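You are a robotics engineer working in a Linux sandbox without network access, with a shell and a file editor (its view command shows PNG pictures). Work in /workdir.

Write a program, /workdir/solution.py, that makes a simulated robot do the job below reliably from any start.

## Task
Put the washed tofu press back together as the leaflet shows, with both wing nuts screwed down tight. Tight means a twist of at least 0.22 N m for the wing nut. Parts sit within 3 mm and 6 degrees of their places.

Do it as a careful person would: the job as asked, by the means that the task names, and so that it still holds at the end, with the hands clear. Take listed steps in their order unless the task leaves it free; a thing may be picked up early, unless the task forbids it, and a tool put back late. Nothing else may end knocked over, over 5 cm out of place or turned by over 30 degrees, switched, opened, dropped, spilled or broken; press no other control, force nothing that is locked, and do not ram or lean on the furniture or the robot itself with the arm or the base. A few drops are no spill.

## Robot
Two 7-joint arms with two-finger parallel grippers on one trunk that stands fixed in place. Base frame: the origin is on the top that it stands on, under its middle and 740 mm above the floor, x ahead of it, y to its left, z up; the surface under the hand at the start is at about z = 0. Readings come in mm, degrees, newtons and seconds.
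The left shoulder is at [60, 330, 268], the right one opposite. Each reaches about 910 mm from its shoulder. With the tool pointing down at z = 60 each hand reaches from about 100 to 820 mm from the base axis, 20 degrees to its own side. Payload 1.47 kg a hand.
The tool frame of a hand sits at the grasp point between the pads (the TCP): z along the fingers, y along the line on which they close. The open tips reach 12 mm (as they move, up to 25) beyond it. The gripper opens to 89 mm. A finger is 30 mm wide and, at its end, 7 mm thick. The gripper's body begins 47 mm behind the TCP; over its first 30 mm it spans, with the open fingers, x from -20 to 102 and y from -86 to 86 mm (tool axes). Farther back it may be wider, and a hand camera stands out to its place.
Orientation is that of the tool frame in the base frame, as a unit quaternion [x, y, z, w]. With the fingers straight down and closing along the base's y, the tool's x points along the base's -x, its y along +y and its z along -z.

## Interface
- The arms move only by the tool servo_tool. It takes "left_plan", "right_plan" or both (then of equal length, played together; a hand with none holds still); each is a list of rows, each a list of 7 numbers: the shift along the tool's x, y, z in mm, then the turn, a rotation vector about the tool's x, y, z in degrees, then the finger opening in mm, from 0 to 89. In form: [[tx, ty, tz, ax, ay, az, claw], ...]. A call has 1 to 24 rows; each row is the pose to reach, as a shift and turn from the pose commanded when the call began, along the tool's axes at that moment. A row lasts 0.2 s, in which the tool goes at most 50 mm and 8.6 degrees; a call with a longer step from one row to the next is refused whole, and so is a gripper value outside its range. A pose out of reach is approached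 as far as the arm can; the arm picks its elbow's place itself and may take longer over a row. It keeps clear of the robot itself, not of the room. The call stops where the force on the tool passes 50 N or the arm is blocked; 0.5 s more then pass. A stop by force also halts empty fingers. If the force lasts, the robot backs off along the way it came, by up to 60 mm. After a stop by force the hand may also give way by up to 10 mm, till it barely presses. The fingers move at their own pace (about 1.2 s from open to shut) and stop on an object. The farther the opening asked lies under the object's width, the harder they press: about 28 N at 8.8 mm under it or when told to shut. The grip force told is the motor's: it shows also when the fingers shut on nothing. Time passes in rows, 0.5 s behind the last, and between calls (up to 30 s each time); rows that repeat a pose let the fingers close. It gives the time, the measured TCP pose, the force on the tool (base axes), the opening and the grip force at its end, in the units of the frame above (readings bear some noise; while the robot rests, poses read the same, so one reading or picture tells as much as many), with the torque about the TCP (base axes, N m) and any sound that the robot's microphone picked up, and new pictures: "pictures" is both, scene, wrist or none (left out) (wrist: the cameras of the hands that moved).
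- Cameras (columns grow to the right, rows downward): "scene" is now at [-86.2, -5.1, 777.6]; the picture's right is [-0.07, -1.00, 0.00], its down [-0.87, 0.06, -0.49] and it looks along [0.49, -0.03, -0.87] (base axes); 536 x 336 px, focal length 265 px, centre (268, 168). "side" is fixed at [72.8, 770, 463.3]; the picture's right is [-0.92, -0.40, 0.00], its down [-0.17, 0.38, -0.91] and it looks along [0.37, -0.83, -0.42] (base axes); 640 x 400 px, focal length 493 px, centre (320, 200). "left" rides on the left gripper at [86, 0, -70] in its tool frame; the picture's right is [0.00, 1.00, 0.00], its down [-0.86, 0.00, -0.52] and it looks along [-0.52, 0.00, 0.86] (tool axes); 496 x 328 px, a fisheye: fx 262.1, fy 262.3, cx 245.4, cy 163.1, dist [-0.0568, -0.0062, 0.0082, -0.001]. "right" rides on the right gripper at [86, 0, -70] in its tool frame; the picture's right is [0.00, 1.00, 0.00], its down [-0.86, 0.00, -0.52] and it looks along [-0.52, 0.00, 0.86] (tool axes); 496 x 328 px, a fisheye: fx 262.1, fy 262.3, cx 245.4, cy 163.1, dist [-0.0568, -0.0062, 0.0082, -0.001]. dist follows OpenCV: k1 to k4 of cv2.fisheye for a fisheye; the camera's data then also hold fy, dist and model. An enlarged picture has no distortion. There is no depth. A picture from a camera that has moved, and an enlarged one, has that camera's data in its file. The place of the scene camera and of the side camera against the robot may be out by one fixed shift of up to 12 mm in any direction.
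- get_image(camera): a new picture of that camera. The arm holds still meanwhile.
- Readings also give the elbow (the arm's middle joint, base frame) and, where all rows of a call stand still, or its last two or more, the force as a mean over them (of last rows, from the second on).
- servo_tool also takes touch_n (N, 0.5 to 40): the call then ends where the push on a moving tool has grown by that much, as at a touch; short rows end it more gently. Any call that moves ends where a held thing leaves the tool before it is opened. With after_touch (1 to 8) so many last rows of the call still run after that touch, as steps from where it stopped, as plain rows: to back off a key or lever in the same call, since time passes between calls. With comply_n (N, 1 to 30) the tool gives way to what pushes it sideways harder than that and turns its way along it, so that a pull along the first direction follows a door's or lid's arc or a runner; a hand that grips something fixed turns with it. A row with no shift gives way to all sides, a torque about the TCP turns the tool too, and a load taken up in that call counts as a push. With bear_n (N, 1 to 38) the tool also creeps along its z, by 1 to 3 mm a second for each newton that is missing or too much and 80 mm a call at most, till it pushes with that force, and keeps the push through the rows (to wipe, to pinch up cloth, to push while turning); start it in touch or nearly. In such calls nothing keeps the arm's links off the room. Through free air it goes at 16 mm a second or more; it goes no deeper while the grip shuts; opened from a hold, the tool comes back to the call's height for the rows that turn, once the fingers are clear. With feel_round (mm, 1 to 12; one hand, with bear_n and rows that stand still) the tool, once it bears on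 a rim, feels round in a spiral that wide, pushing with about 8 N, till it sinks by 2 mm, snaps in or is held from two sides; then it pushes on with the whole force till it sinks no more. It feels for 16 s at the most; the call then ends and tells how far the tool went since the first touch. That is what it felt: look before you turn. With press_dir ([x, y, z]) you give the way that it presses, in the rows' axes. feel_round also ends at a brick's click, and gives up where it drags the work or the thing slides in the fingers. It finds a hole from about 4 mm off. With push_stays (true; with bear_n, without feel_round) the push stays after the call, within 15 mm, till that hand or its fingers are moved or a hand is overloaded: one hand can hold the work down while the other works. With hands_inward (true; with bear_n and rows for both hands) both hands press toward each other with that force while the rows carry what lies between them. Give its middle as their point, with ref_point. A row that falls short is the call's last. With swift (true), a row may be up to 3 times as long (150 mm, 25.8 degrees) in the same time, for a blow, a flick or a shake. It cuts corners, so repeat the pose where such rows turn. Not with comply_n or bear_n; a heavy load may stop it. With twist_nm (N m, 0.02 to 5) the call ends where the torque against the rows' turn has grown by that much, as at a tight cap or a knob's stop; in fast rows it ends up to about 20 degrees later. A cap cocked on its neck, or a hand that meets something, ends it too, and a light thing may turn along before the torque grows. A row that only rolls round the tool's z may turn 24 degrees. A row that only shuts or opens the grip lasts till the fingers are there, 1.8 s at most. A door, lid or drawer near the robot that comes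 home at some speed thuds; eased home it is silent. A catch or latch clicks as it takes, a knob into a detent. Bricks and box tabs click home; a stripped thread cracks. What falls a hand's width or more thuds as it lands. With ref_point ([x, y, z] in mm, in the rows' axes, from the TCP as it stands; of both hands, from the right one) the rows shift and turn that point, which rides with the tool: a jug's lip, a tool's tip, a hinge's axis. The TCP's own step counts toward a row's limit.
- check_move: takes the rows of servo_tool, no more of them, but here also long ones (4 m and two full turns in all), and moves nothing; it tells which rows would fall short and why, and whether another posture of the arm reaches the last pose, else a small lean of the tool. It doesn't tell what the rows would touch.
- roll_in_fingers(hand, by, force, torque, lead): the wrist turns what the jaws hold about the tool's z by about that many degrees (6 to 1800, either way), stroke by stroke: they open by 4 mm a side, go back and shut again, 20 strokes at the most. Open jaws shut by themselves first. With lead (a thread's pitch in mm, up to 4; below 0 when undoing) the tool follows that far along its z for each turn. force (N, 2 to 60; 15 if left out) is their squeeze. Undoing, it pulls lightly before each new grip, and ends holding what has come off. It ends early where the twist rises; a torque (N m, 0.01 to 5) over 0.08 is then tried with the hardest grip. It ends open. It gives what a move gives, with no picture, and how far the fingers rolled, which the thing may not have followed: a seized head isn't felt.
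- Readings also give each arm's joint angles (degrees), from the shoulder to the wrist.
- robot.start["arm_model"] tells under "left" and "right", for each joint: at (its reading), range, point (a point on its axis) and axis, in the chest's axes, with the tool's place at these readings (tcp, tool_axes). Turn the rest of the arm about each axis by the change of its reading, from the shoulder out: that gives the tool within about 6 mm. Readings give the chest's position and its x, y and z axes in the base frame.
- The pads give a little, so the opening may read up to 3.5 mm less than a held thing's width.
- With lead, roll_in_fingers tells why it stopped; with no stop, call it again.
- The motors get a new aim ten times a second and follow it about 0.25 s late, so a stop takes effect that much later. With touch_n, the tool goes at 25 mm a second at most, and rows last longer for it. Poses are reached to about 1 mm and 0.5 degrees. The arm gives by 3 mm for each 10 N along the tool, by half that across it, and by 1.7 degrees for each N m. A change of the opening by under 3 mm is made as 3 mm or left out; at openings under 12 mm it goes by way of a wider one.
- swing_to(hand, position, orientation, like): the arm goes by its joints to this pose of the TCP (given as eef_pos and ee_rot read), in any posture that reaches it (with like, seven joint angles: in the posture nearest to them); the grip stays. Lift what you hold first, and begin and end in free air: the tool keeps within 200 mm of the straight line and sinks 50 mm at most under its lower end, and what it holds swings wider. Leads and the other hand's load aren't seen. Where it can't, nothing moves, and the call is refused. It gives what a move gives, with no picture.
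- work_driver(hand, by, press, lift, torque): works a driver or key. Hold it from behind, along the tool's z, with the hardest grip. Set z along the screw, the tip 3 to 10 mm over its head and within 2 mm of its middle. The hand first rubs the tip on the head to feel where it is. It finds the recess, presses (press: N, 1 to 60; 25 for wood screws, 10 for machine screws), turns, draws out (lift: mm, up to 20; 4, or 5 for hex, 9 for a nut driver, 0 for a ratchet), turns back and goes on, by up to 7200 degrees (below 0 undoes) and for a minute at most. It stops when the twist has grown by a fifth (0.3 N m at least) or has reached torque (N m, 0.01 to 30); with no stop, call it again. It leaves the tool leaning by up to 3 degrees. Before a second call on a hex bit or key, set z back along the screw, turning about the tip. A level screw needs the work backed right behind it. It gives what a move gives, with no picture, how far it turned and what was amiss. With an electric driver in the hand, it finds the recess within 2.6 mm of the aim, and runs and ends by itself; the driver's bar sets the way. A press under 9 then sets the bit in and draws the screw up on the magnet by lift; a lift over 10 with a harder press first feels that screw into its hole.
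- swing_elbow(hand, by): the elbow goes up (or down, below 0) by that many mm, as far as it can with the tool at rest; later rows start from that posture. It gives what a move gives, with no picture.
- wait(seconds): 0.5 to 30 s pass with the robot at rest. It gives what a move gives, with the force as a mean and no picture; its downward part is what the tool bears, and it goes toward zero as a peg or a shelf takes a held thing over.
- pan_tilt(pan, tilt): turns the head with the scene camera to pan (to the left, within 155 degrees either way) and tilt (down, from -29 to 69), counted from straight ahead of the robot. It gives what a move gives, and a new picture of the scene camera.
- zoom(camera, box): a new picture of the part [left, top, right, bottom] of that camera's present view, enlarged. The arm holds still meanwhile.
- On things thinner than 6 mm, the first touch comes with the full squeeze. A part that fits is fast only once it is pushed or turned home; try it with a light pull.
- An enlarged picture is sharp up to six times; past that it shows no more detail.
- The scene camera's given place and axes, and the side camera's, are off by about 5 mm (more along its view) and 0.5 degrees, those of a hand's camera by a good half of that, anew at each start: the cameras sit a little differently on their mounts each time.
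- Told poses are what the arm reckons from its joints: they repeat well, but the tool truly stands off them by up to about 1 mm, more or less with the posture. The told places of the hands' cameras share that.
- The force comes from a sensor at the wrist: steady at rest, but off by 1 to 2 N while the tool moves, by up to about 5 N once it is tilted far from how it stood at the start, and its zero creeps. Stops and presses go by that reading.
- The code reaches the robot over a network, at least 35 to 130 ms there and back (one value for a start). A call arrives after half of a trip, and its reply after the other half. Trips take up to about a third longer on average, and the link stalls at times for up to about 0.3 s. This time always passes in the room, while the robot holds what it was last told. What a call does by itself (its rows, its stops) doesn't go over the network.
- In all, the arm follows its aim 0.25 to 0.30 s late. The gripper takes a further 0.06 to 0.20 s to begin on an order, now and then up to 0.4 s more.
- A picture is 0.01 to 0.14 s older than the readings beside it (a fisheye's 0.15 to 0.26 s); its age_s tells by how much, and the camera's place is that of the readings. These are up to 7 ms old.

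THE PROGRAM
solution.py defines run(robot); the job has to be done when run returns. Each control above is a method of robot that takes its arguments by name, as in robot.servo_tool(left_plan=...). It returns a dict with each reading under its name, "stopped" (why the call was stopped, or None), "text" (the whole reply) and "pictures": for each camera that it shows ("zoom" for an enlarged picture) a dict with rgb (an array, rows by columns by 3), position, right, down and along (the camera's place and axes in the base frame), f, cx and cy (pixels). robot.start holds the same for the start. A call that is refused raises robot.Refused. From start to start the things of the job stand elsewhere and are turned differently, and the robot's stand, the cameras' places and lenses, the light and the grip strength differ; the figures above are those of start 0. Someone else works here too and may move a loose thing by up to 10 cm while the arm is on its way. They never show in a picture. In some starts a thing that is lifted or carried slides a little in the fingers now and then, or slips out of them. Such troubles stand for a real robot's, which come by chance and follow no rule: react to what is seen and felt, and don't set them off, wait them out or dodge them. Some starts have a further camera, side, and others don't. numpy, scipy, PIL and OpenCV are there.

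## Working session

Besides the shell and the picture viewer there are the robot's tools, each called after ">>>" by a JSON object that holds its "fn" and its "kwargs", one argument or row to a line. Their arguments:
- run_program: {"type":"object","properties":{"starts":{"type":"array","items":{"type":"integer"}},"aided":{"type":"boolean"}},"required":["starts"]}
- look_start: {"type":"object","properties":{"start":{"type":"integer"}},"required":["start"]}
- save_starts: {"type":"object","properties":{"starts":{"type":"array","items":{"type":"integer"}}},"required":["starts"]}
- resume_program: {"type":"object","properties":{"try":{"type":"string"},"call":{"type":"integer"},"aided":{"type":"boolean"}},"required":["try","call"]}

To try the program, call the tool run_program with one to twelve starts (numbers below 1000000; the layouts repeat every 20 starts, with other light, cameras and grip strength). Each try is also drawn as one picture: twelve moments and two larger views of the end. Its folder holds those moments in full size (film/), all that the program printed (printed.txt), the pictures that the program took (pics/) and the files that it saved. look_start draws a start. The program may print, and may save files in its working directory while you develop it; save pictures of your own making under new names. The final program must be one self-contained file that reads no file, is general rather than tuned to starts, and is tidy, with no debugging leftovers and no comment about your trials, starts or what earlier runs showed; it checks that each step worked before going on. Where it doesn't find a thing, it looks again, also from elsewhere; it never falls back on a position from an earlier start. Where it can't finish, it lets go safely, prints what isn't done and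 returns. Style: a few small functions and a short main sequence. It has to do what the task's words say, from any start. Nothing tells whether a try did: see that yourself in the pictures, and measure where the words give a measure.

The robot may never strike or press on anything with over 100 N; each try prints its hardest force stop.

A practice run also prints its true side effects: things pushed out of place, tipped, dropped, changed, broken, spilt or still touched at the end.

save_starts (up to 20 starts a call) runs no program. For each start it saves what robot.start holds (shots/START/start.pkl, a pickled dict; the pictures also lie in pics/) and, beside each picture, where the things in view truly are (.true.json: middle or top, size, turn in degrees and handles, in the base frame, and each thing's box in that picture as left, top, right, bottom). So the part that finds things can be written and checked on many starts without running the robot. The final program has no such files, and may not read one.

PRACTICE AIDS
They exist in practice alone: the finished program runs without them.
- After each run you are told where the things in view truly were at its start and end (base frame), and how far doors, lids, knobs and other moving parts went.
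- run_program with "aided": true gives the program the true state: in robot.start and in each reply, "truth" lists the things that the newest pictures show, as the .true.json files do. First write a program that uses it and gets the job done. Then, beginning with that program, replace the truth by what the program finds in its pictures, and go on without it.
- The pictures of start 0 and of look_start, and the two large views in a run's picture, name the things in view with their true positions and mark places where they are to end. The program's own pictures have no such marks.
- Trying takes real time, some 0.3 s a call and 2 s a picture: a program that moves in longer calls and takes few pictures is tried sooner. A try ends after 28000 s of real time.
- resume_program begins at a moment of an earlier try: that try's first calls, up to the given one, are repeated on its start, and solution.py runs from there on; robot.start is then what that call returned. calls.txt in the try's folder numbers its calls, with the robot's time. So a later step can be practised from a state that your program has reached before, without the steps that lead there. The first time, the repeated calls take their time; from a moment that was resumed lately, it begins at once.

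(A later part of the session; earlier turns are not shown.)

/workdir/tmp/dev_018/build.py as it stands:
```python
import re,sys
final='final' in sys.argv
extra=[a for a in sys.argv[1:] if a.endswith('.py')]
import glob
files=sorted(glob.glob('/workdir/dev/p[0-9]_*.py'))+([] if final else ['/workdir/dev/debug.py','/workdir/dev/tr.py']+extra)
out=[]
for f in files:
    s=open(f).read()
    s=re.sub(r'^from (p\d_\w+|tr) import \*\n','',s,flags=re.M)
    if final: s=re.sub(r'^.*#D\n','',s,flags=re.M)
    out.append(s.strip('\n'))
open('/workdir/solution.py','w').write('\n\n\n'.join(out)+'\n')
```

```bash
cd /workdir; sed -n 1,30p dev/p1_geom.py; cat dev/p4_detect.py
```

```text
import collections
import contextlib
import functools
import itertools

import cv2
import numpy as np
from scipy.optimize import least_squares
from scipy.spatial import ConvexHull
from scipy.spatial.transform import Rotation

# ---------------------------------------------------------------- poses (4 x 4 matrices, mm and degrees)

inv = np.linalg.inv
norm = np.linalg.norm


def shift(x=0.0, y=0.0, z=0.0):
    pose = np.eye(4)
    pose[:3, 3] = x, y, z
    return pose


def twist(six):
    """The pose for a shift and a rotation vector."""
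    pose = shift(*six[:3])
    pose[:3, :3] = cv2.Rodrigues(np.radians(np.array(six[3:], float)))[0]
    return pose


from p2_shapes import *
from p3_fit import *
# ---------------------------------------------------------------- finding things in a picture

Sighting = collections.namedtuple("Sighting", "merit pose")
BINS = 8


def overhead(views, points, pixel):
    """Joins views from one place into one that looks straight down on the points, with that many mm to a pixel."""
    eye = views[0].pose[:3, 3]
    ground = (points[:, :2] - eye[:2]) * eye[2] / np.maximum(eye[2] - points[:, 2:], eye[2] / 3)
    low, high = np.clip([ground.min(0) - 10, ground.max(0) + 10], [[-900], [-880]], [[1180], [1200]])
    xs, ys = np.arange(low[0], high[0], pixel), np.arange(high[1], low[1], -pixel)
    grid = np.stack(np.broadcast_arrays(xs + eye[0], ys[:, None] + eye[1], 0.0), -1)
    rgb, depth = np.zeros(grid.shape, np.float32), np.full(grid.shape[:2], -np.inf)
    for view in views:
        pixels = view.project(grid).astype(np.float32)
        inside = np.minimum(pixels + 1, np.array(view.rgb.shape[1::-1]) - pixels).min(2)
        inside = np.where(view.contains(pixels, 0), inside, np.minimum(inside, 0))
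        part = cv2.remap(view.rgb, pixels[..., 0], pixels[..., 1], cv2.INTER_LINEAR, borderMode=cv2.BORDER_REPLICATE)
        rgb[inside > depth], depth = part[inside > depth], np.maximum(depth, inside)
    joined = View({"position": eye, "right": (1, 0, 0), "down": (0, -1, 0), "along": (0, 0, -1), "rgb": rgb,
                   "f": eye[2] / pixel, "cx": 0.5 - low[0] / pixel, "cy": 0.5 + high[1] / pixel},
                  blockers=views[0].blockers)
    joined.shown = cv2.morphologyEx(np.uint8(depth > 0), cv2.MORPH_CLOSE, np.ones((5, 5))) > 0
    return joined


def silhouette(view, items):
    mask = np.zeros(view.shown.shape, np.uint8)
    for shape, pose in items:
        for hull in shape.hulls:
            pixels = np.clip(view.project(apply(pose, hull.points)), -30000, 30000).astype(np.int32)
            cv2.fillConvexPoly(mask, cv2.convexHull(pixels), 1)
    return mask > 0


def open_ground(view, others):
    """Where the view shows the table and what lies on it."""
    return view.shown & ~silhouette(view, view.blockers + [item for item in others if item[0] is LEAFLET])


def edge_maps(view, others, slack):
    """For each direction, how near each pixel is to an edge that the other things don't account for."""
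    gain = 100 / 8 / (view.smooth.mean(2, keepdims=True) + 100)
    across, down = (cv2.Sobel(view.smooth, -1, *order) * gain for order in ((1, 0), (0, 1)))
    known = np.zeros(view.shown.shape, np.uint8)
    for shape, pose in others:
        for pixel in view.project(apply(pose, view.visible_edges(shape, pose, without(others, pose))[0])):
            cv2.circle(known, pixel.round().astype(int).tolist(), 2, 1, -1)
    ground, size, maps = open_ground(view, others), (2 * slack + 1,) * 2, []
    for angle in np.arange(BINS) * np.pi / BINS:
        along, normal = (norm(across * np.cos(a) + down * np.sin(a), axis=2) for a in (angle, angle + np.pi / 2))
        strength = np.clip((normal - 1.5 * along - 1) / 4, 0, 1) * (ground & (known == 0))
        strength = np.maximum(strength, 0.35 * (~ground | (known > 0))).astype(np.float32)
        maps.append(cv2.blur(cv2.dilate(strength, cv2.getStructuringElement(cv2.MORPH_ELLIPSE, size)), size))
    return np.float32(maps - 0.3 * np.mean(maps, axis=0))


def without(items, pose):
    return [item for item in items if item[1] is not pose]


@functools.lru_cache(None)
def template(kind, direction):
    """A spread of the edge points that show from that direction."""
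    eye = kind.middle + 600 * unit(np.array(direction, float))
    points, ways = kind.edges_from(eye)
    shown = np.flatnonzero(~kind.hides(eye, points, -0.08))
    chosen = shown[np.linspace(0, len(shown) - 1, 70).astype(int)]
    return points[chosen], ways[chosen]


def best_match(kind, pose, view, maps, offsets):
    """The score and the pose where the kind's edges match best, among shifts of the pose along the table."""
    eye = view.pose[:3, 3]
    points, ways = template(kind, tuple(np.round(4 * unit(apply(inv(pose), eye) - kind.middle))))
    points = apply(pose, points)
    pixels = view.project(points)
    along = view.project(points + 0.1 * ways @ pose[:3, :3].T) - pixels
    bins = np.round(np.arctan2(along[:, 1], along[:, 0]) / np.pi * BINS).astype(int) % BINS
    moves = offsets * view.f / np.maximum(eye[2] - points[:, 2:], 20)
    columns = np.clip(pixels[:, :1] + moves + 0.5, 0, maps.shape[2] - 1).astype(int)
    rows = np.clip(pixels[:, 1:] - moves + 0.5, 0, maps.shape[1] - 1).astype(int) + bins[:, None] * maps.shape[1]
    scores = maps.take(rows[:, None] * maps.shape[2] + columns[:, :, None]).mean(0)
    x, y = np.unravel_index(scores.argmax(), scores.shape)
    return Sighting(scores[x, y], shift(offsets[x], offsets[y]) @ pose)


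def candidates(kind, attitudes, view, maps, spots, offsets):
    """Rough poses of the kind about the spots, the likeliest first."""
    step, found = np.degrees(1.5 * (offsets[1] - offsets[0]) / kind.extent.max()), []
    for attitude in attitudes:
        yaws = np.arange(-45, 45, step) if kind is LEAFLET else np.arange(0, 180 if kind.twofold(attitude) else 360, step)
        for spot in spots:
            matches = [best_match(kind, upright(*spot, yaw) @ attitude, view, maps, offsets) for yaw in yaws]
            scores = np.array([match.merit for match in matches])
            peaks = (scores >= np.roll(scores, 1)) & (scores >= np.roll(scores, -1))
            found += [match for match, peak in zip(matches, peaks) if peak]
    return sorted(found, key=lambda match: -match.merit)


def metal_spots(view, others, heights):
    """Points at these heights where something small is much bluer than its surroundings."""
    blue = np.uint8(np.clip(500 * (view.smooth[..., 2] + 5) / (view.smooth.sum(2) + 15), 0, 255))
    lifted = cv2.morphologyEx(cv2.GaussianBlur(blue, (0, 0), 1.2), cv2.MORPH_TOPHAT, np.ones((35, 35)))
    metal = cv2.GaussianBlur(np.float32(np.minimum(lifted, 30) * open_ground(view, others)), (0, 0), 8)
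    rows, columns = np.nonzero((metal == cv2.dilate(metal, np.ones((31, 31)))) & (metal > 4))
    order, eye = np.argsort(-metal[rows, columns])[:8], view.pose[:3, 3]
    slopes = (np.c_[columns, rows][order] - view.centre) * (1, -1) / view.f
    return [np.r_[eye[:2] + slope * (eye[2] - z - 9), z] for slope in slopes for z in heights]


def levelled(spread, pose):
    """A spread along and about the table's axes, told in the pose's own."""
    return np.sqrt(np.reshape(spread, (2, 3)) ** 2 @ pose[:3, :3] ** 2).ravel()


def examine(kind, guess, view, spread, others, more_views=()):
    """The fitted pose and its merit: the share of its edges that were found, less where little of it is in view."""
    pose = fit(kind, guess, [view, *more_views], levelled(spread, guess), others)[0]
    pose, share, _ = fit(kind, pose, [view, *more_views], levelled(spread, pose) / 2, others)
    eye = apply(inv(pose), view.pose[:3, 3])
    whole = (~kind.hides(eye, kind.edges_from(eye)[0], -0.08)).sum()
    return Sighting(share * min(1.0, 0.3 + 1.2 * len(view.visible_edges(kind, pose, others)[0]) / whole), pose)


def plausible(kind, pose, view, others):
    """Whether the thing would lie on something, with no good part of it inside the others, and is not one of them."""
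    points, middle = apply(pose, kind.skin), apply(pose, kind.middle)
    ray = unit(middle - view.pose[:3, 3])
    if any(shape is kind and norm(np.cross(ray, apply(at, kind.middle) - middle)) < 12 for shape, at in others):
        return False
    depths = [shape.distance(apply(inv(at), points)) + 4 * (shape in BOARDS) for shape, at in others]
    depth = np.min([points[:, 2] + 5] + depths, axis=0)
    return (depth < 2).mean() < 0.6 and (depth < -2.5).mean() < 0.2 and (depth.min() < 8 or points[:, 2].min() < 24)


def locate(kind, view, area, others, askew=False):
    """The best sighting of a thing of that kind whose middle lies in the area, given by two opposite corners.

    If askew, the thing may also lean on the others or lie on top of them.
    """
    low, high = np.array(area, float)
    reach, loose = norm(kind.extent[:2]), kind in PARTS
    heights = (4, 26, 50, 78, 104) if askew else (4,) if kind is NUT else (8 * loose,)
    volume = box_corners(*zip(low - reach, high + reach), (0, 2 * kind.extent[2] + 20 + heights[-1]))
    above = overhead([view], volume, 1.0 if kind is NUT else 1.5)
    if kind is NUT:
        spots = [spot for spot in metal_spots(above, others, heights) if (spot[:2] > low).all() and (spot[:2] < high).all()]
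        maps, offsets, spread = edge_maps(above, others, 1), np.arange(-12, 13, 2.0), np.array([2, 2, 3, 6, 6, 6])
    else:
        spots = list(itertools.product(*(np.arange(start, end, 100) + 50 for start, end in zip(low, high)), heights))
        maps, offsets = edge_maps(above, others, 2), np.arange(-48, 49, 4.0)
        spread = np.array([4, 4, 5, 4, 4, 2.5] if loose else [4, 4, 2, 0.5, 0.5, 2])
    attitudes = kind.rests + (kind.leanings() if askew else [])
    tried, best = [], Sighting(0.0, None)
    for score, guess in candidates(kind, attitudes, above, maps, spots, offsets):
        if len(tried) == (30 if askew else 8):
            break
        if all(max(gap_between(guess @ twin, earlier)) > 12 for earlier in tried for twin in kind.twins):
            tried.append(guess)
            sighting = examine(kind, guess, view, spread * (1, 1, 2, 2, 2, 1) if askew else spread, others)
            if DBG: print('   ', kind.name, round(float(score), 2), round(sighting.merit, 2), sighting.pose[:3, 3].round(), round(yaw_of(sighting.pose)), round(tilt_of(sighting.pose)), plausible(kind, sighting.pose, view, others))  #D
            if sighting.merit > best.merit and (not loose or plausible(kind, sighting.pose, view, others)):
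                best = sighting
    return best
DBG = False  #D
```

```bash
cd /workdir; for r in 033_start69 033_start78 033_start66; do echo == $r; grep -E "^(plan|grip |STOP|TROUBLE|stuck)" runs/$r/log.txt | grep -B3 "slipped" | grep -vE "^(TROUBLE|--)" | sed -E 's/(-?[0-9]+)\.[0-9]+/\1/g; s/\] \[.*\]/]/; s/; the comm.*//; s/\((left|right) hand\)//; s/the held thing left the tool//' | tr '\n' ' ' | sed 's/plan/\nplan/g' | cut -c1-150; echo; done
```

```text
== 033_start69

plan short wall left 9 [30 0 63 180 0 0] False grip 11 [-0 0 0] STOP t 481 stopped in row 2 :  
plan short wall left 9 [18 21 28 90 0 0] True grip 55 [-0 0 0] STOP t 535 stopped in row 1 :  
plan short wall left 8 [-12 21 28 90 0 0] True grip 54 [-0 0 -0] STOP t 597 stopped in row 2 :  
plan short wall left 8 [-12 21 28 90 0 0] True grip 54 [-0 0 0] STOP t 664 stopped :  

== 033_start78

plan wing nut right 5 [0 0 27 180 0 0] False grip 18 [-0 0 0] STOP t 562 stopped in row 1 :  
plan wing nut right 8 [-0 16 22 69 -69 69] True grip 42 [-0 -0 0] STOP t 808 stopped :  
plan wing nut right 9 [-0 16 26 69 -69 69] True grip 42 [-0 -0 0] STOP t 988 stopped :  

== 033_start66

plan cross bar right 3 [-0 0 27 180 0 0] False grip 27 [-0 0 0] STOP t 426 stopped in row 3 :  
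plan cross bar right 4 [-0 0 27 0 180 0] False grip 27 [0 -0 0] STOP t 581 stopped :  
```

```bash
cd /workdir/dev; ls; cat build.py; cat ed.py; head -30 p1_geom.py
```

```text
build.py
dbg.py
debug.py
ed.py
ev.sh
lg.sh
meas.py
mock.py
mont.py
old_task.py
p1_geom.py
p2_shapes.py
p3_fit.py
p4_detect.py
p5_arm.py
p6_cell.py
p7_look.py
p8_parts.py
p9_nuts.py
parm.py
pk.py
res.py
runmock.sh
scene.py
sumlog.sh
t1.py
t10.py
t11.py
t12.py
t13.py
t14.py
t15.py
t16.py
t17.py
t18.py
t19.py
t2.py
t20.py
t3.py
t4.py
t5.py
t6.py
t7.py
t8.py
t9.py
tr.py
x0.py
x1.py
x2.py
x3.py
x4.py
x5.py
x6.py
x7.py
x8.py
x9.py
import re,sys
final='final' in sys.argv
dest=([a[4:] for a in sys.argv if a.startswith('out=')]+['/workdir/solution.py'])[0]
extra=[a for a in sys.argv[1:] if a.endswith('.py') and not a.startswith('out=')]
import glob
files=sorted(glob.glob('/workdir/dev/p[0-9]_*.py'))+([] if final else ['/workdir/dev/debug.py','/workdir/dev/tr.py']+extra)
out=[]
for f in files:
    s=open(f).read()
    s=re.sub(r'^from (p\d_\w+|tr) import \*\n','',s,flags=re.M)
    if final: s=re.sub(r'^.*#D\n','',s,flags=re.M)
    out.append(s.strip('\n'))
open(dest,'w').write('\n\n\n'.join(out)+'\n')
def sub(f,a,b,n=1):
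    s=open(f).read()
    assert s.count(a)>=1,(f,a[:60])
    assert n==0 or s.count(a)==n,(f,a[:60],s.count(a))
    open(f,'w').write(s.replace(a,b))
def redo(f,name,new):
    """replace def/method `name` by new text"""
    import re
    s=open(f).read()
    m=re.search(r'^( *)def %s\(.*\n(?:(?:\1 +.*|)\n)*'%name,s,re.M); assert m,(f,name)
    old=m.group(0); tail=old[len(old.rstrip('\n')):]
    open(f,'w').write(s.replace(old,new.strip('\n')+tail if new.strip() else ''))
import collections
import contextlib
import functools
import itertools

import cv2
import numpy as np
from scipy.optimize import least_squares
from scipy.spatial import ConvexHull
from scipy.spatial.transform import Rotation

# ---------------------------------------------------------------- poses (4 x 4 matrices, mm and degrees)

inv = np.linalg.inv
norm = np.linalg.norm


def shift(x=0.0, y=0.0, z=0.0):
    pose = np.eye(4)
    pose[:3, 3] = x, y, z
    return pose


def twist(six):
    """The pose for a shift and a rotation vector."""
    pose = shift(*six[:3])
    pose[:3, :3] = cv2.Rodrigues(np.radians(np.array(six[3:], float)))[0]
    return pose
```

```bash
cd /workdir/dev; python3 build.py final out=/workdir/tmp/final.py; wc /workdir/tmp/final.py; sed -n 1,420p /workdir/tmp/final.py
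```

```text
  2280  13669 111271 /workdir/tmp/final.py
import collections
import contextlib
import functools
import itertools

import cv2
import numpy as np
from scipy.optimize import least_squares
from scipy.spatial import ConvexHull
from scipy.spatial.transform import Rotation

# ---------------------------------------------------------------- poses (4 x 4 matrices, mm and degrees)

inv = np.linalg.inv
norm = np.linalg.norm


def shift(x=0.0, y=0.0, z=0.0):
    pose = np.eye(4)
    pose[:3, 3] = x, y, z
    return pose


def twist(six):
    """The pose for a shift and a rotation vector."""
    pose = shift(*six[:3])
    pose[:3, :3] = cv2.Rodrigues(np.radians(np.array(six[3:], float)))[0]
    return pose


def untwist(pose):
    return np.r_[pose[:3, 3], Rotation.from_matrix(pose[:3, :3]).as_rotvec(degrees=True)]


def turn(axis, degrees):
    return twist([0, 0, 0] + [degrees * (axis == name) for name in "xyz"])


def upright(x, y, z, yaw):
    return shift(x, y, z) @ turn("z", yaw)


def raised(pose, height):
    return shift(z=height) @ pose


def apply(pose, points):
    return np.asarray(points, float) @ pose[:3, :3].T + pose[:3, 3]


def yaw_of(pose):
    return np.degrees(np.arctan2(pose[1, 0], pose[0, 0]))


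def tilt_of(pose):
    return np.degrees(np.arccos(np.clip(pose[2, 2], -1, 1)))


def gap_between(a, b):
    """Distance and angle between two poses."""
    six = untwist(inv(a) @ b)
    return norm(six[:3]), norm(six[3:])


def unit(vectors):
    return vectors / np.maximum(norm(vectors, axis=-1, keepdims=True), 1e-9)


# ---------------------------------------------------------------- shapes

def circle(centre, radius, count=24, plane=(0, 1)):
    angles = np.arange(count) * 2 * np.pi / count
    points = np.tile(np.array(centre, float), (count, 1))
    points[:, plane[0]] += radius * np.cos(angles)
    points[:, plane[1]] += radius * np.sin(angles)
    return points


def rectangle(x, y, z, half_x, half_y):
    return [(x + a * half_x, y + b * half_y, z) for a, b in ((-1, -1), (1, -1), (1, 1), (-1, 1))]


def box_corners(xs, ys, zs):
    return np.array(list(itertools.product(xs, ys, zs)), float)


class Shape:
    """A thing's visible edges, sampled as points with directions, and its convex solids."""

    def __init__(self, spacing=2.0):
        self.spacing = spacing
        self.points, self.ways, self.rods, self.solids = np.zeros((0, 3)), np.zeros((0, 3)), [], []
        self.hulls = []

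    def edge(self, a, b):
        a, b = np.array(a, float), np.array(b, float)
        count = max(1, int(round(norm(b - a) / self.spacing)))
        steps = (np.arange(count)[:, None] + 0.5) / count
        self.points = np.vstack([self.points, a + steps * (b - a)])
        self.ways = np.vstack([self.ways, np.tile(unit(b - a), (count, 1))])

    def loop(self, corners):
        for a, b in zip(corners, np.roll(corners, -1, 0)):
            self.edge(a, b)

    def solid(self, corners):
        self.hulls.append(ConvexHull(np.array(corners, float)))
        self.solids.append(np.unique(self.hulls[-1].equations.round(5), axis=0))

    def include(self, shape, pose):
        self.points = np.vstack([self.points, apply(pose, shape.points)])
        self.ways = np.vstack([self.ways, shape.ways @ pose[:3, :3].T])
        for hull in shape.hulls:
            self.solid(apply(pose, hull.points))

    def corners(self):
        return np.vstack([hull.points for hull in self.hulls])

    def middle(self):
        return (self.corners.min(0) + self.corners.max(0)) / 2

    def extent(self):
        return np.ptp(self.corners, axis=0) / 2

    def skin(self):
        """Points all over the surface, the closer together the nearer they are to the origin."""
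        points = []
        for hull in self.hulls:
            for triangle in hull.points[hull.simplices]:
                count = int(norm(triangle - np.roll(triangle, 1, 0), axis=1).max() / 4) + 1
                a, b = np.nonzero(np.add.outer(np.arange(count + 1), np.arange(count + 1)) <= count)
                points.append(np.stack([a, b, count - a - b], 1) / count @ triangle)
        points = np.vstack(points)
        cell = 4.0 * 2 ** np.digitize(norm(points, axis=1), (60, 130))[:, None]
        kept = np.unique(np.c_[points // cell, cell], axis=0, return_index=True)[1]
        return np.vstack([self.corners, points[kept]])

    def block(self, half_x, half_y, low, high):
        foot, top = rectangle(0, 0, low, half_x, half_y), rectangle(0, 0, high, half_x, half_y)
        self.loop(foot)
        self.loop(top)
        for a, b in zip(foot, top):
            self.edge(a, b)
        self.solid(foot + top)

    def rod(self, x, radius, low, high):
        """An upright cylinder, whose outline depends on the view."""
        self.rods.append((x, radius, low, high))
        self.solid(np.vstack([circle((x, 0, z), radius, 12) for z in (low, high)]))

    def edges_from(self, eye):
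        points, ways = [self.points], [self.ways]
        for x, radius, low, high in self.rods:
            to_eye = eye[:2] - (x, 0)
            spread = np.arccos(min(1.0, radius / max(norm(to_eye), 1e-6)))
            heights = np.arange(low + self.spacing / 2, high, self.spacing)
            for angle in np.arctan2(to_eye[1], to_eye[0]) + np.array([-spread, spread]):
                line = np.tile([x + radius * np.cos(angle), radius * np.sin(angle), 0], (len(heights), 1))
                line[:, 2] = heights
                points.append(line)
                ways.append(np.tile([0, 0, 1.0], (len(heights), 1)))
        return np.vstack(points), np.vstack(ways)

    def hides(self, eye, points, margin):
        """Which points lie behind a solid, grown by the margin, as seen from the eye."""
        hidden = np.zeros(len(points), bool)
        for planes in self.solids:
            start = planes[:, :3] @ eye + planes[:, 3] - margin
            rate = (points - eye) @ planes[:, :3].T
            cross = -start / np.where(np.abs(rate) < 1e-9, 1e-9, rate)
            enter = np.where(rate <= -1e-9, cross, 0).max(1)
            leave = np.where(rate > -1e-9, cross, 1).min(1)
            hidden |= np.maximum(enter, 0) < np.minimum(leave, 1)
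        return hidden

    def distance(self, points):
        """A lower bound of each point's distance from the shape; below zero inside it."""
        return np.min([(planes[:, :3] @ points.T + planes[:, 3:]).max(0) for planes in self.solids], axis=0)


# ---------------------------------------------------------------- the press, its surroundings and the hand
# Each part has its origin in the middle of its underside and its length along x.

BOARD_TOP, PLATE_TOP, BAR_TOP, STUD_TOP, OVER_STUDS, STUD_X = 8.0, 23.7, 118.0, 136.0, 150.0, 104.0
HUB_RADIUS, HUB_HEIGHT = 9.0, 11.3
WING = [(9, 3.2), (15.9, 6.2), (21.3, 15.4), (20.4, 21.0), (15.3, 22.1), (7.65, 12.8)]
SIDES = (-1, 1)
SURE, LIKELY = 0.68, 0.55
STUD_AXES = box_corners((-STUD_X, STUD_X), [0], np.linspace(30, STUD_TOP, 12))


class Kind(Shape):
    """A shape with a name, the poses in which it looks the same, the ways it can lie, and faces to take it by."""

    def __init__(self, name, spacing=2.0, least_merit=SURE):
        super().__init__(spacing)
        self.name, self.twins, self.pinches = name, [np.eye(4), turn("z", 180)], []
        self.rests, self.least_merit = [np.eye(4)], least_merit

    def grounded(self, attitude):
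        """The pose in that attitude with the middle over the origin and the lowest corner at its level."""
        x, y, _ = apply(attitude, self.middle)
        return shift(-x, -y, -apply(attitude, self.corners)[:, 2].min()) @ attitude

    def settled(self, pose):
        """The pose tipped into the nearest of the ways in which the thing can lie."""
        up = max((pose[:3, :3] @ (rest @ twin)[2, :3] for rest in self.rests for twin in self.twins), key=lambda way: way[2])
        righting = unit(np.cross(up, (0, 0, 1))) * np.degrees(np.arccos(min(1, up[2])))
        return (shift(*apply(pose, self.middle)[:2], apply(pose, self.corners)[:, 2].min())
                @ self.grounded(twist([0, 0, 0, *righting]) @ pose))

    def twofold(self, attitude):
        """Whether the thing looks the same after half a turn on the table."""
        return any((attitude @ twin @ inv(attitude))[2, 2] > 0.99 for twin in self.twins[1:])

    def leanings(self):
        """Ways in which it can lie against other things."""
        tilts = [("x", 22), ("x", 45), ("x", 68), ("y", 18), ("y", 38)]
        return [self.grounded(turn(axis, side * angle) @ rest) for rest in self.rests for axis, angle in tilts
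                for side in ((1,) if self.twofold(rest) else SIDES) if angle < 60 or len(self.rests) == 1]

    def allow_rest(self, attitude):
        self.rests.append(self.grounded(attitude))

    def allow_flip(self, height):
        self.twins += [twin @ shift(z=height) @ turn("x", 180) for twin in self.twins]

    def pinch(self, frame, width, half_x, half_z, dislike=0):
        """Two faces that lie the width apart along the frame's y."""
        self.pinches.append((frame, width, half_x, half_z, dislike))


def make_base():
    base = Kind("base")
    base.block(124.7, 64.8, 0, PLATE_TOP)
    for side in SIDES:
        base.loop(rectangle(0, side * 37, PLATE_TOP, 95.7, 6.65))
        base.rod(side * STUD_X, 4, PLATE_TOP + 8, STUD_TOP - 1)
        base.loop(circle((side * STUD_X, 0, STUD_TOP), 3.2, 12))
        base.solid(np.vstack([circle((side * STUD_X, 0, z), 8, 6) for z in (PLATE_TOP, PLATE_TOP + 6)]))
        base.rod(side * 50, 4.1, PLATE_TOP + 1, PLATE_TOP + 8)
        base.loop(circle((side * 50, 0, PLATE_TOP + 7.7), 4.1, 12))
    return base


def make_floor():
    floor = Kind("slotted floor")
    floor.block(69, 29, 0, 12)
    for z in (0, 12):
        for side in SIDES:
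            floor.loop(circle((side * 50, 0, z), 4.6, 16))
        for x in range(-30, 31, 15):
            floor.loop(rectangle(x, 0, z, 1.4, 20.8))
    floor.allow_flip(12)
    floor.pinch(shift(z=6), 58, 69, 6)
    return floor


def make_wall(name, half, height, notch, holes, notches_up):
    """notch is its inner side, its outer side and its depth; the mouth is bevelled."""
    wall = Kind(name)
    inner, outer, depth = notch
    mouth, root, back, bevel = (height, height - depth, 0, height - 2) if notches_up else (0, depth, height, 2)
    outline = [(inner - 2, mouth), (inner, bevel), (inner, root), (outer, root), (outer, bevel), (outer + 2, mouth),
               (half, mouth), (half, back)]
    outline += [(-x, z) for x, z in outline[::-1]]
    for y in (-6, 6):
        wall.loop([(x, y, z) for x, z in outline])
        for (x, z), side in itertools.product(holes, SIDES):
            wall.loop(circle((side * x, y, z), 1.95, 8, (0, 2)))
    for x, z in outline:
        wall.edge((x, -6, z), (x, 6, z))
    ear = [(outer, back)] + outline[4:8]
    for piece in ([(x, z) for x in (-half, half) for z in (back, root)], ear, [(-x, z) for x, z in ear],
                  [(side * x, z) for side in SIDES for x, z in [(inner, back)] + outline[:2]]):
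        wall.solid([(x, y, z) for x, z in piece for y in (-6, 6)])
    wall.allow_rest(turn("x", 90))
    wall.pinch(shift(z=height / 2), 12, inner - 2 if notches_up else half, height / 2)
    wall.pinch(shift(z=height / 2) @ turn("x", 90), height, inner - 2 if notches_up else half, 6)
    return wall


def make_lid():
    lid = Kind("lid")
    lid.block(69, 30, 0, 12)
    lid.block(39.3, 9.55, 12, 65.5)
    lid.allow_rest(turn("x", 110.5))
    lid.pinch(shift(z=39), 20, 38, 27)
    lid.pinch(shift(z=39) @ turn("z", 90), 80, 10, 27, 4)
    return lid


def make_bar():
    bar = Kind("cross bar")
    bar.block(122, 14, 0, 16)
    for side, z in itertools.product(SIDES, (0, 16)):
        bar.loop(circle((side * STUD_X, 0, z), 5, 16))
    bar.allow_flip(16)
    bar.allow_rest(turn("x", 90))
    bar.pinch(shift(z=8), 28, 122, 8)
    bar.pinch(shift(z=8) @ turn("x", 90), 16, 122, 14, 2)
    return bar


def make_nut():
    nut = Kind("wing nut", 0.8)
    nut.rod(0, HUB_RADIUS, 0, HUB_HEIGHT)
    for z in (0, HUB_HEIGHT):
        nut.loop(circle((0, 0, z), HUB_RADIUS, 48))
        nut.loop(circle((0, 0, z), 4.4, 32))
    for side in SIDES:
        faces = [[(side * x, y, z) for x, z in WING] for y in (-1.4, 1.4)]
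        for face in faces:
            for a, b in zip(face, face[1:]):
                nut.edge(a, b)
        nut.solid(faces[0] + faces[1])
    for tilt, roll in ((90, -18), (90, 18), (126, 0)):
        nut.allow_rest(turn("x", tilt) @ turn("z", roll))
    return nut


def make_stud_tip():
    tip = Shape(0.5)
    tip.loop(circle((0, 0, 0), 3.2, 40))
    tip.solid(np.vstack([circle((0, 0, 0), 3.2, 40), circle((0, 0, -0.8), 4, 40)]))
    return tip


def make_board(name, studs):
    """A drying board with its cleats, rails and pins, each given as x, y, half length and half width."""
    board = Kind(name, 4.0)
    board.block(135, 142.5, 0, BOARD_TOP)
    for x, y, half_x, half_y in studs:
        board.loop(rectangle(x, y, 17, half_x, half_y))
        board.solid(box_corners((x - half_x, x + half_x), (y - half_y, y + half_y), (8, 18)))
    board.twins = [np.eye(4)]
    return board


def make_leaflet():
    """The leaflet leans back from its lower edge, which runs along y."""
    leaflet = Kind("leaflet", 6.0)
    face = [(0, -210, 2), (0, 210, 2), (153, 210, 267), (153, -210, 267)]
    leaflet.loop(face)
    leaflet.solid(face + rectangle(96, 0, 0, 97, 210))
    leaflet.twins = [np.eye(4)]
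    return leaflet


BASE, FLOOR, LID, BAR, NUT, LEAFLET = make_base(), make_floor(), make_lid(), make_bar(), make_nut(), make_leaflet()
LONG_WALL = make_wall("long wall", 95, 60, (69.7, 82.3, 30), [(x, z) for x in (15, 45) for z in (24, 42)], True)
SHORT_WALL = make_wall("short wall", 56, 55, (30.65, 43.4, 25.9), [(14, 19.3), (14, 37.4)], False)
FIRST_BOARD = make_board("first board", [(x, y + d, 6, 3) for x in (-60, 60) for y in (15, 95) for d in (-9.5, 9.5)]
                         + [(-85, -85, 4, 20), (5, -85, 4, 20), (90, -85, 3, 3)])
SECOND_BOARD = make_board("second board", [(x + d, y, 3, 6) for x in (-95, -30) for y in (-83, -47) for d in (-9.5, 9.5)]
                          + [(-70, 112, 4, 14), (70, 112, 4, 14), (70, -70, 3, 3)])
STUD_TIP = make_stud_tip()
BOARDS, PARTS = (FIRST_BOARD, SECOND_BOARD), (FLOOR, LONG_WALL, SHORT_WALL, LID, BAR, NUT)


def finger_reach(opening):
    """How far the finger tips stand beyond the TCP."""
    return np.sqrt(55 ** 2 - (opening / 2 - 9.035) ** 2) - 30.04


@functools.lru_cache(None)
def hand_shape(opening, whole=True):
    """The gripper in its tool frame; without the whole, only what its own camera can see."""
    hand, half, tip = Shape(), opening / 2, finger_reach(opening)
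    for side in SIDES:
        for levels in (((0, 7), (12, 7)), ((12, 9), (22, 13), (38, 13)), ((38, 20), (70, 42), (95, 44))):
            hand.solid(np.vstack([box_corners((-15, 15), (side * half, side * (half + thick)), [tip - back])
                                  for back, thick in levels]))
    hand.solid(rectangle(0, 0, -47, 24, 50) + rectangle(0, 0, -85, 36, 55) + rectangle(0, 0, -150, 41, 51))
    if whole:
        hand.solid(box_corners((-61, -30), (-20, 20), (-128, -77)))
        hand.solid(np.vstack([box_corners((70, 113), (-17, 17), (-105, -62)), box_corners([35], (-17, 17), (-150, -115))]))
        hand.solid(np.vstack([circle((0, 0, z), radius, 12) for z, radius in ((-150, 45), (-170, 60), (-260, 50))]))
    return hand


# ---------------------------------------------------------------- pictures and edge fitting

class View:
    """A picture without distortion, with the pose of its camera."""

    def __init__(self, picture, correction=np.eye(4), blockers=()):
        told = shift(*picture["position"])
        axes = np.array([picture["right"], picture["down"], picture["along"]]).T
        told[:3, :3] = Rotation.from_matrix(axes).as_matrix()
        self.told, self.pose = told, told @ correction
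        self.f, self.centre = picture["f"], np.array([picture["cx"], picture["cy"]]) - 0.5
        self.rgb = picture["rgb"].astype(np.float32)
        self.smooth = cv2.GaussianBlur(self.rgb, (0, 0), 0.7)
        self.blockers = list(blockers)
        self.shown = np.ones(self.rgb.shape[:2], bool)

    def project(self, points):
        local = apply(inv(self.pose), points)
        return local[..., :2] / np.maximum(local[..., 2:], 1.0) * self.f + self.centre

    def contains(self, pixels, border=3):
        inner = np.clip(pixels, border, np.array(self.shown.shape[::-1]) - 1 - border)
        return (inner == pixels).all(-1) & self.shown[inner[..., 1].astype(int), inner[..., 0].astype(int)]

    def sample(self, pixels):
        pixels = pixels.astype(np.float32)
        return cv2.remap(self.smooth, pixels[..., 0], pixels[..., 1], cv2.INTER_CUBIC,
                         borderMode=cv2.BORDER_REPLICATE)

    def blocked(self, points, others=()):
        """Which points are hidden by the hand or by the other things."""
        hidden = np.zeros(len(points), bool)
        for shape, pose in self.blockers + list(others):
            back = inv(pose)
            hidden |= shape.hides(apply(back, self.pose[:3, 3]), apply(back, points), 1.0)
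```

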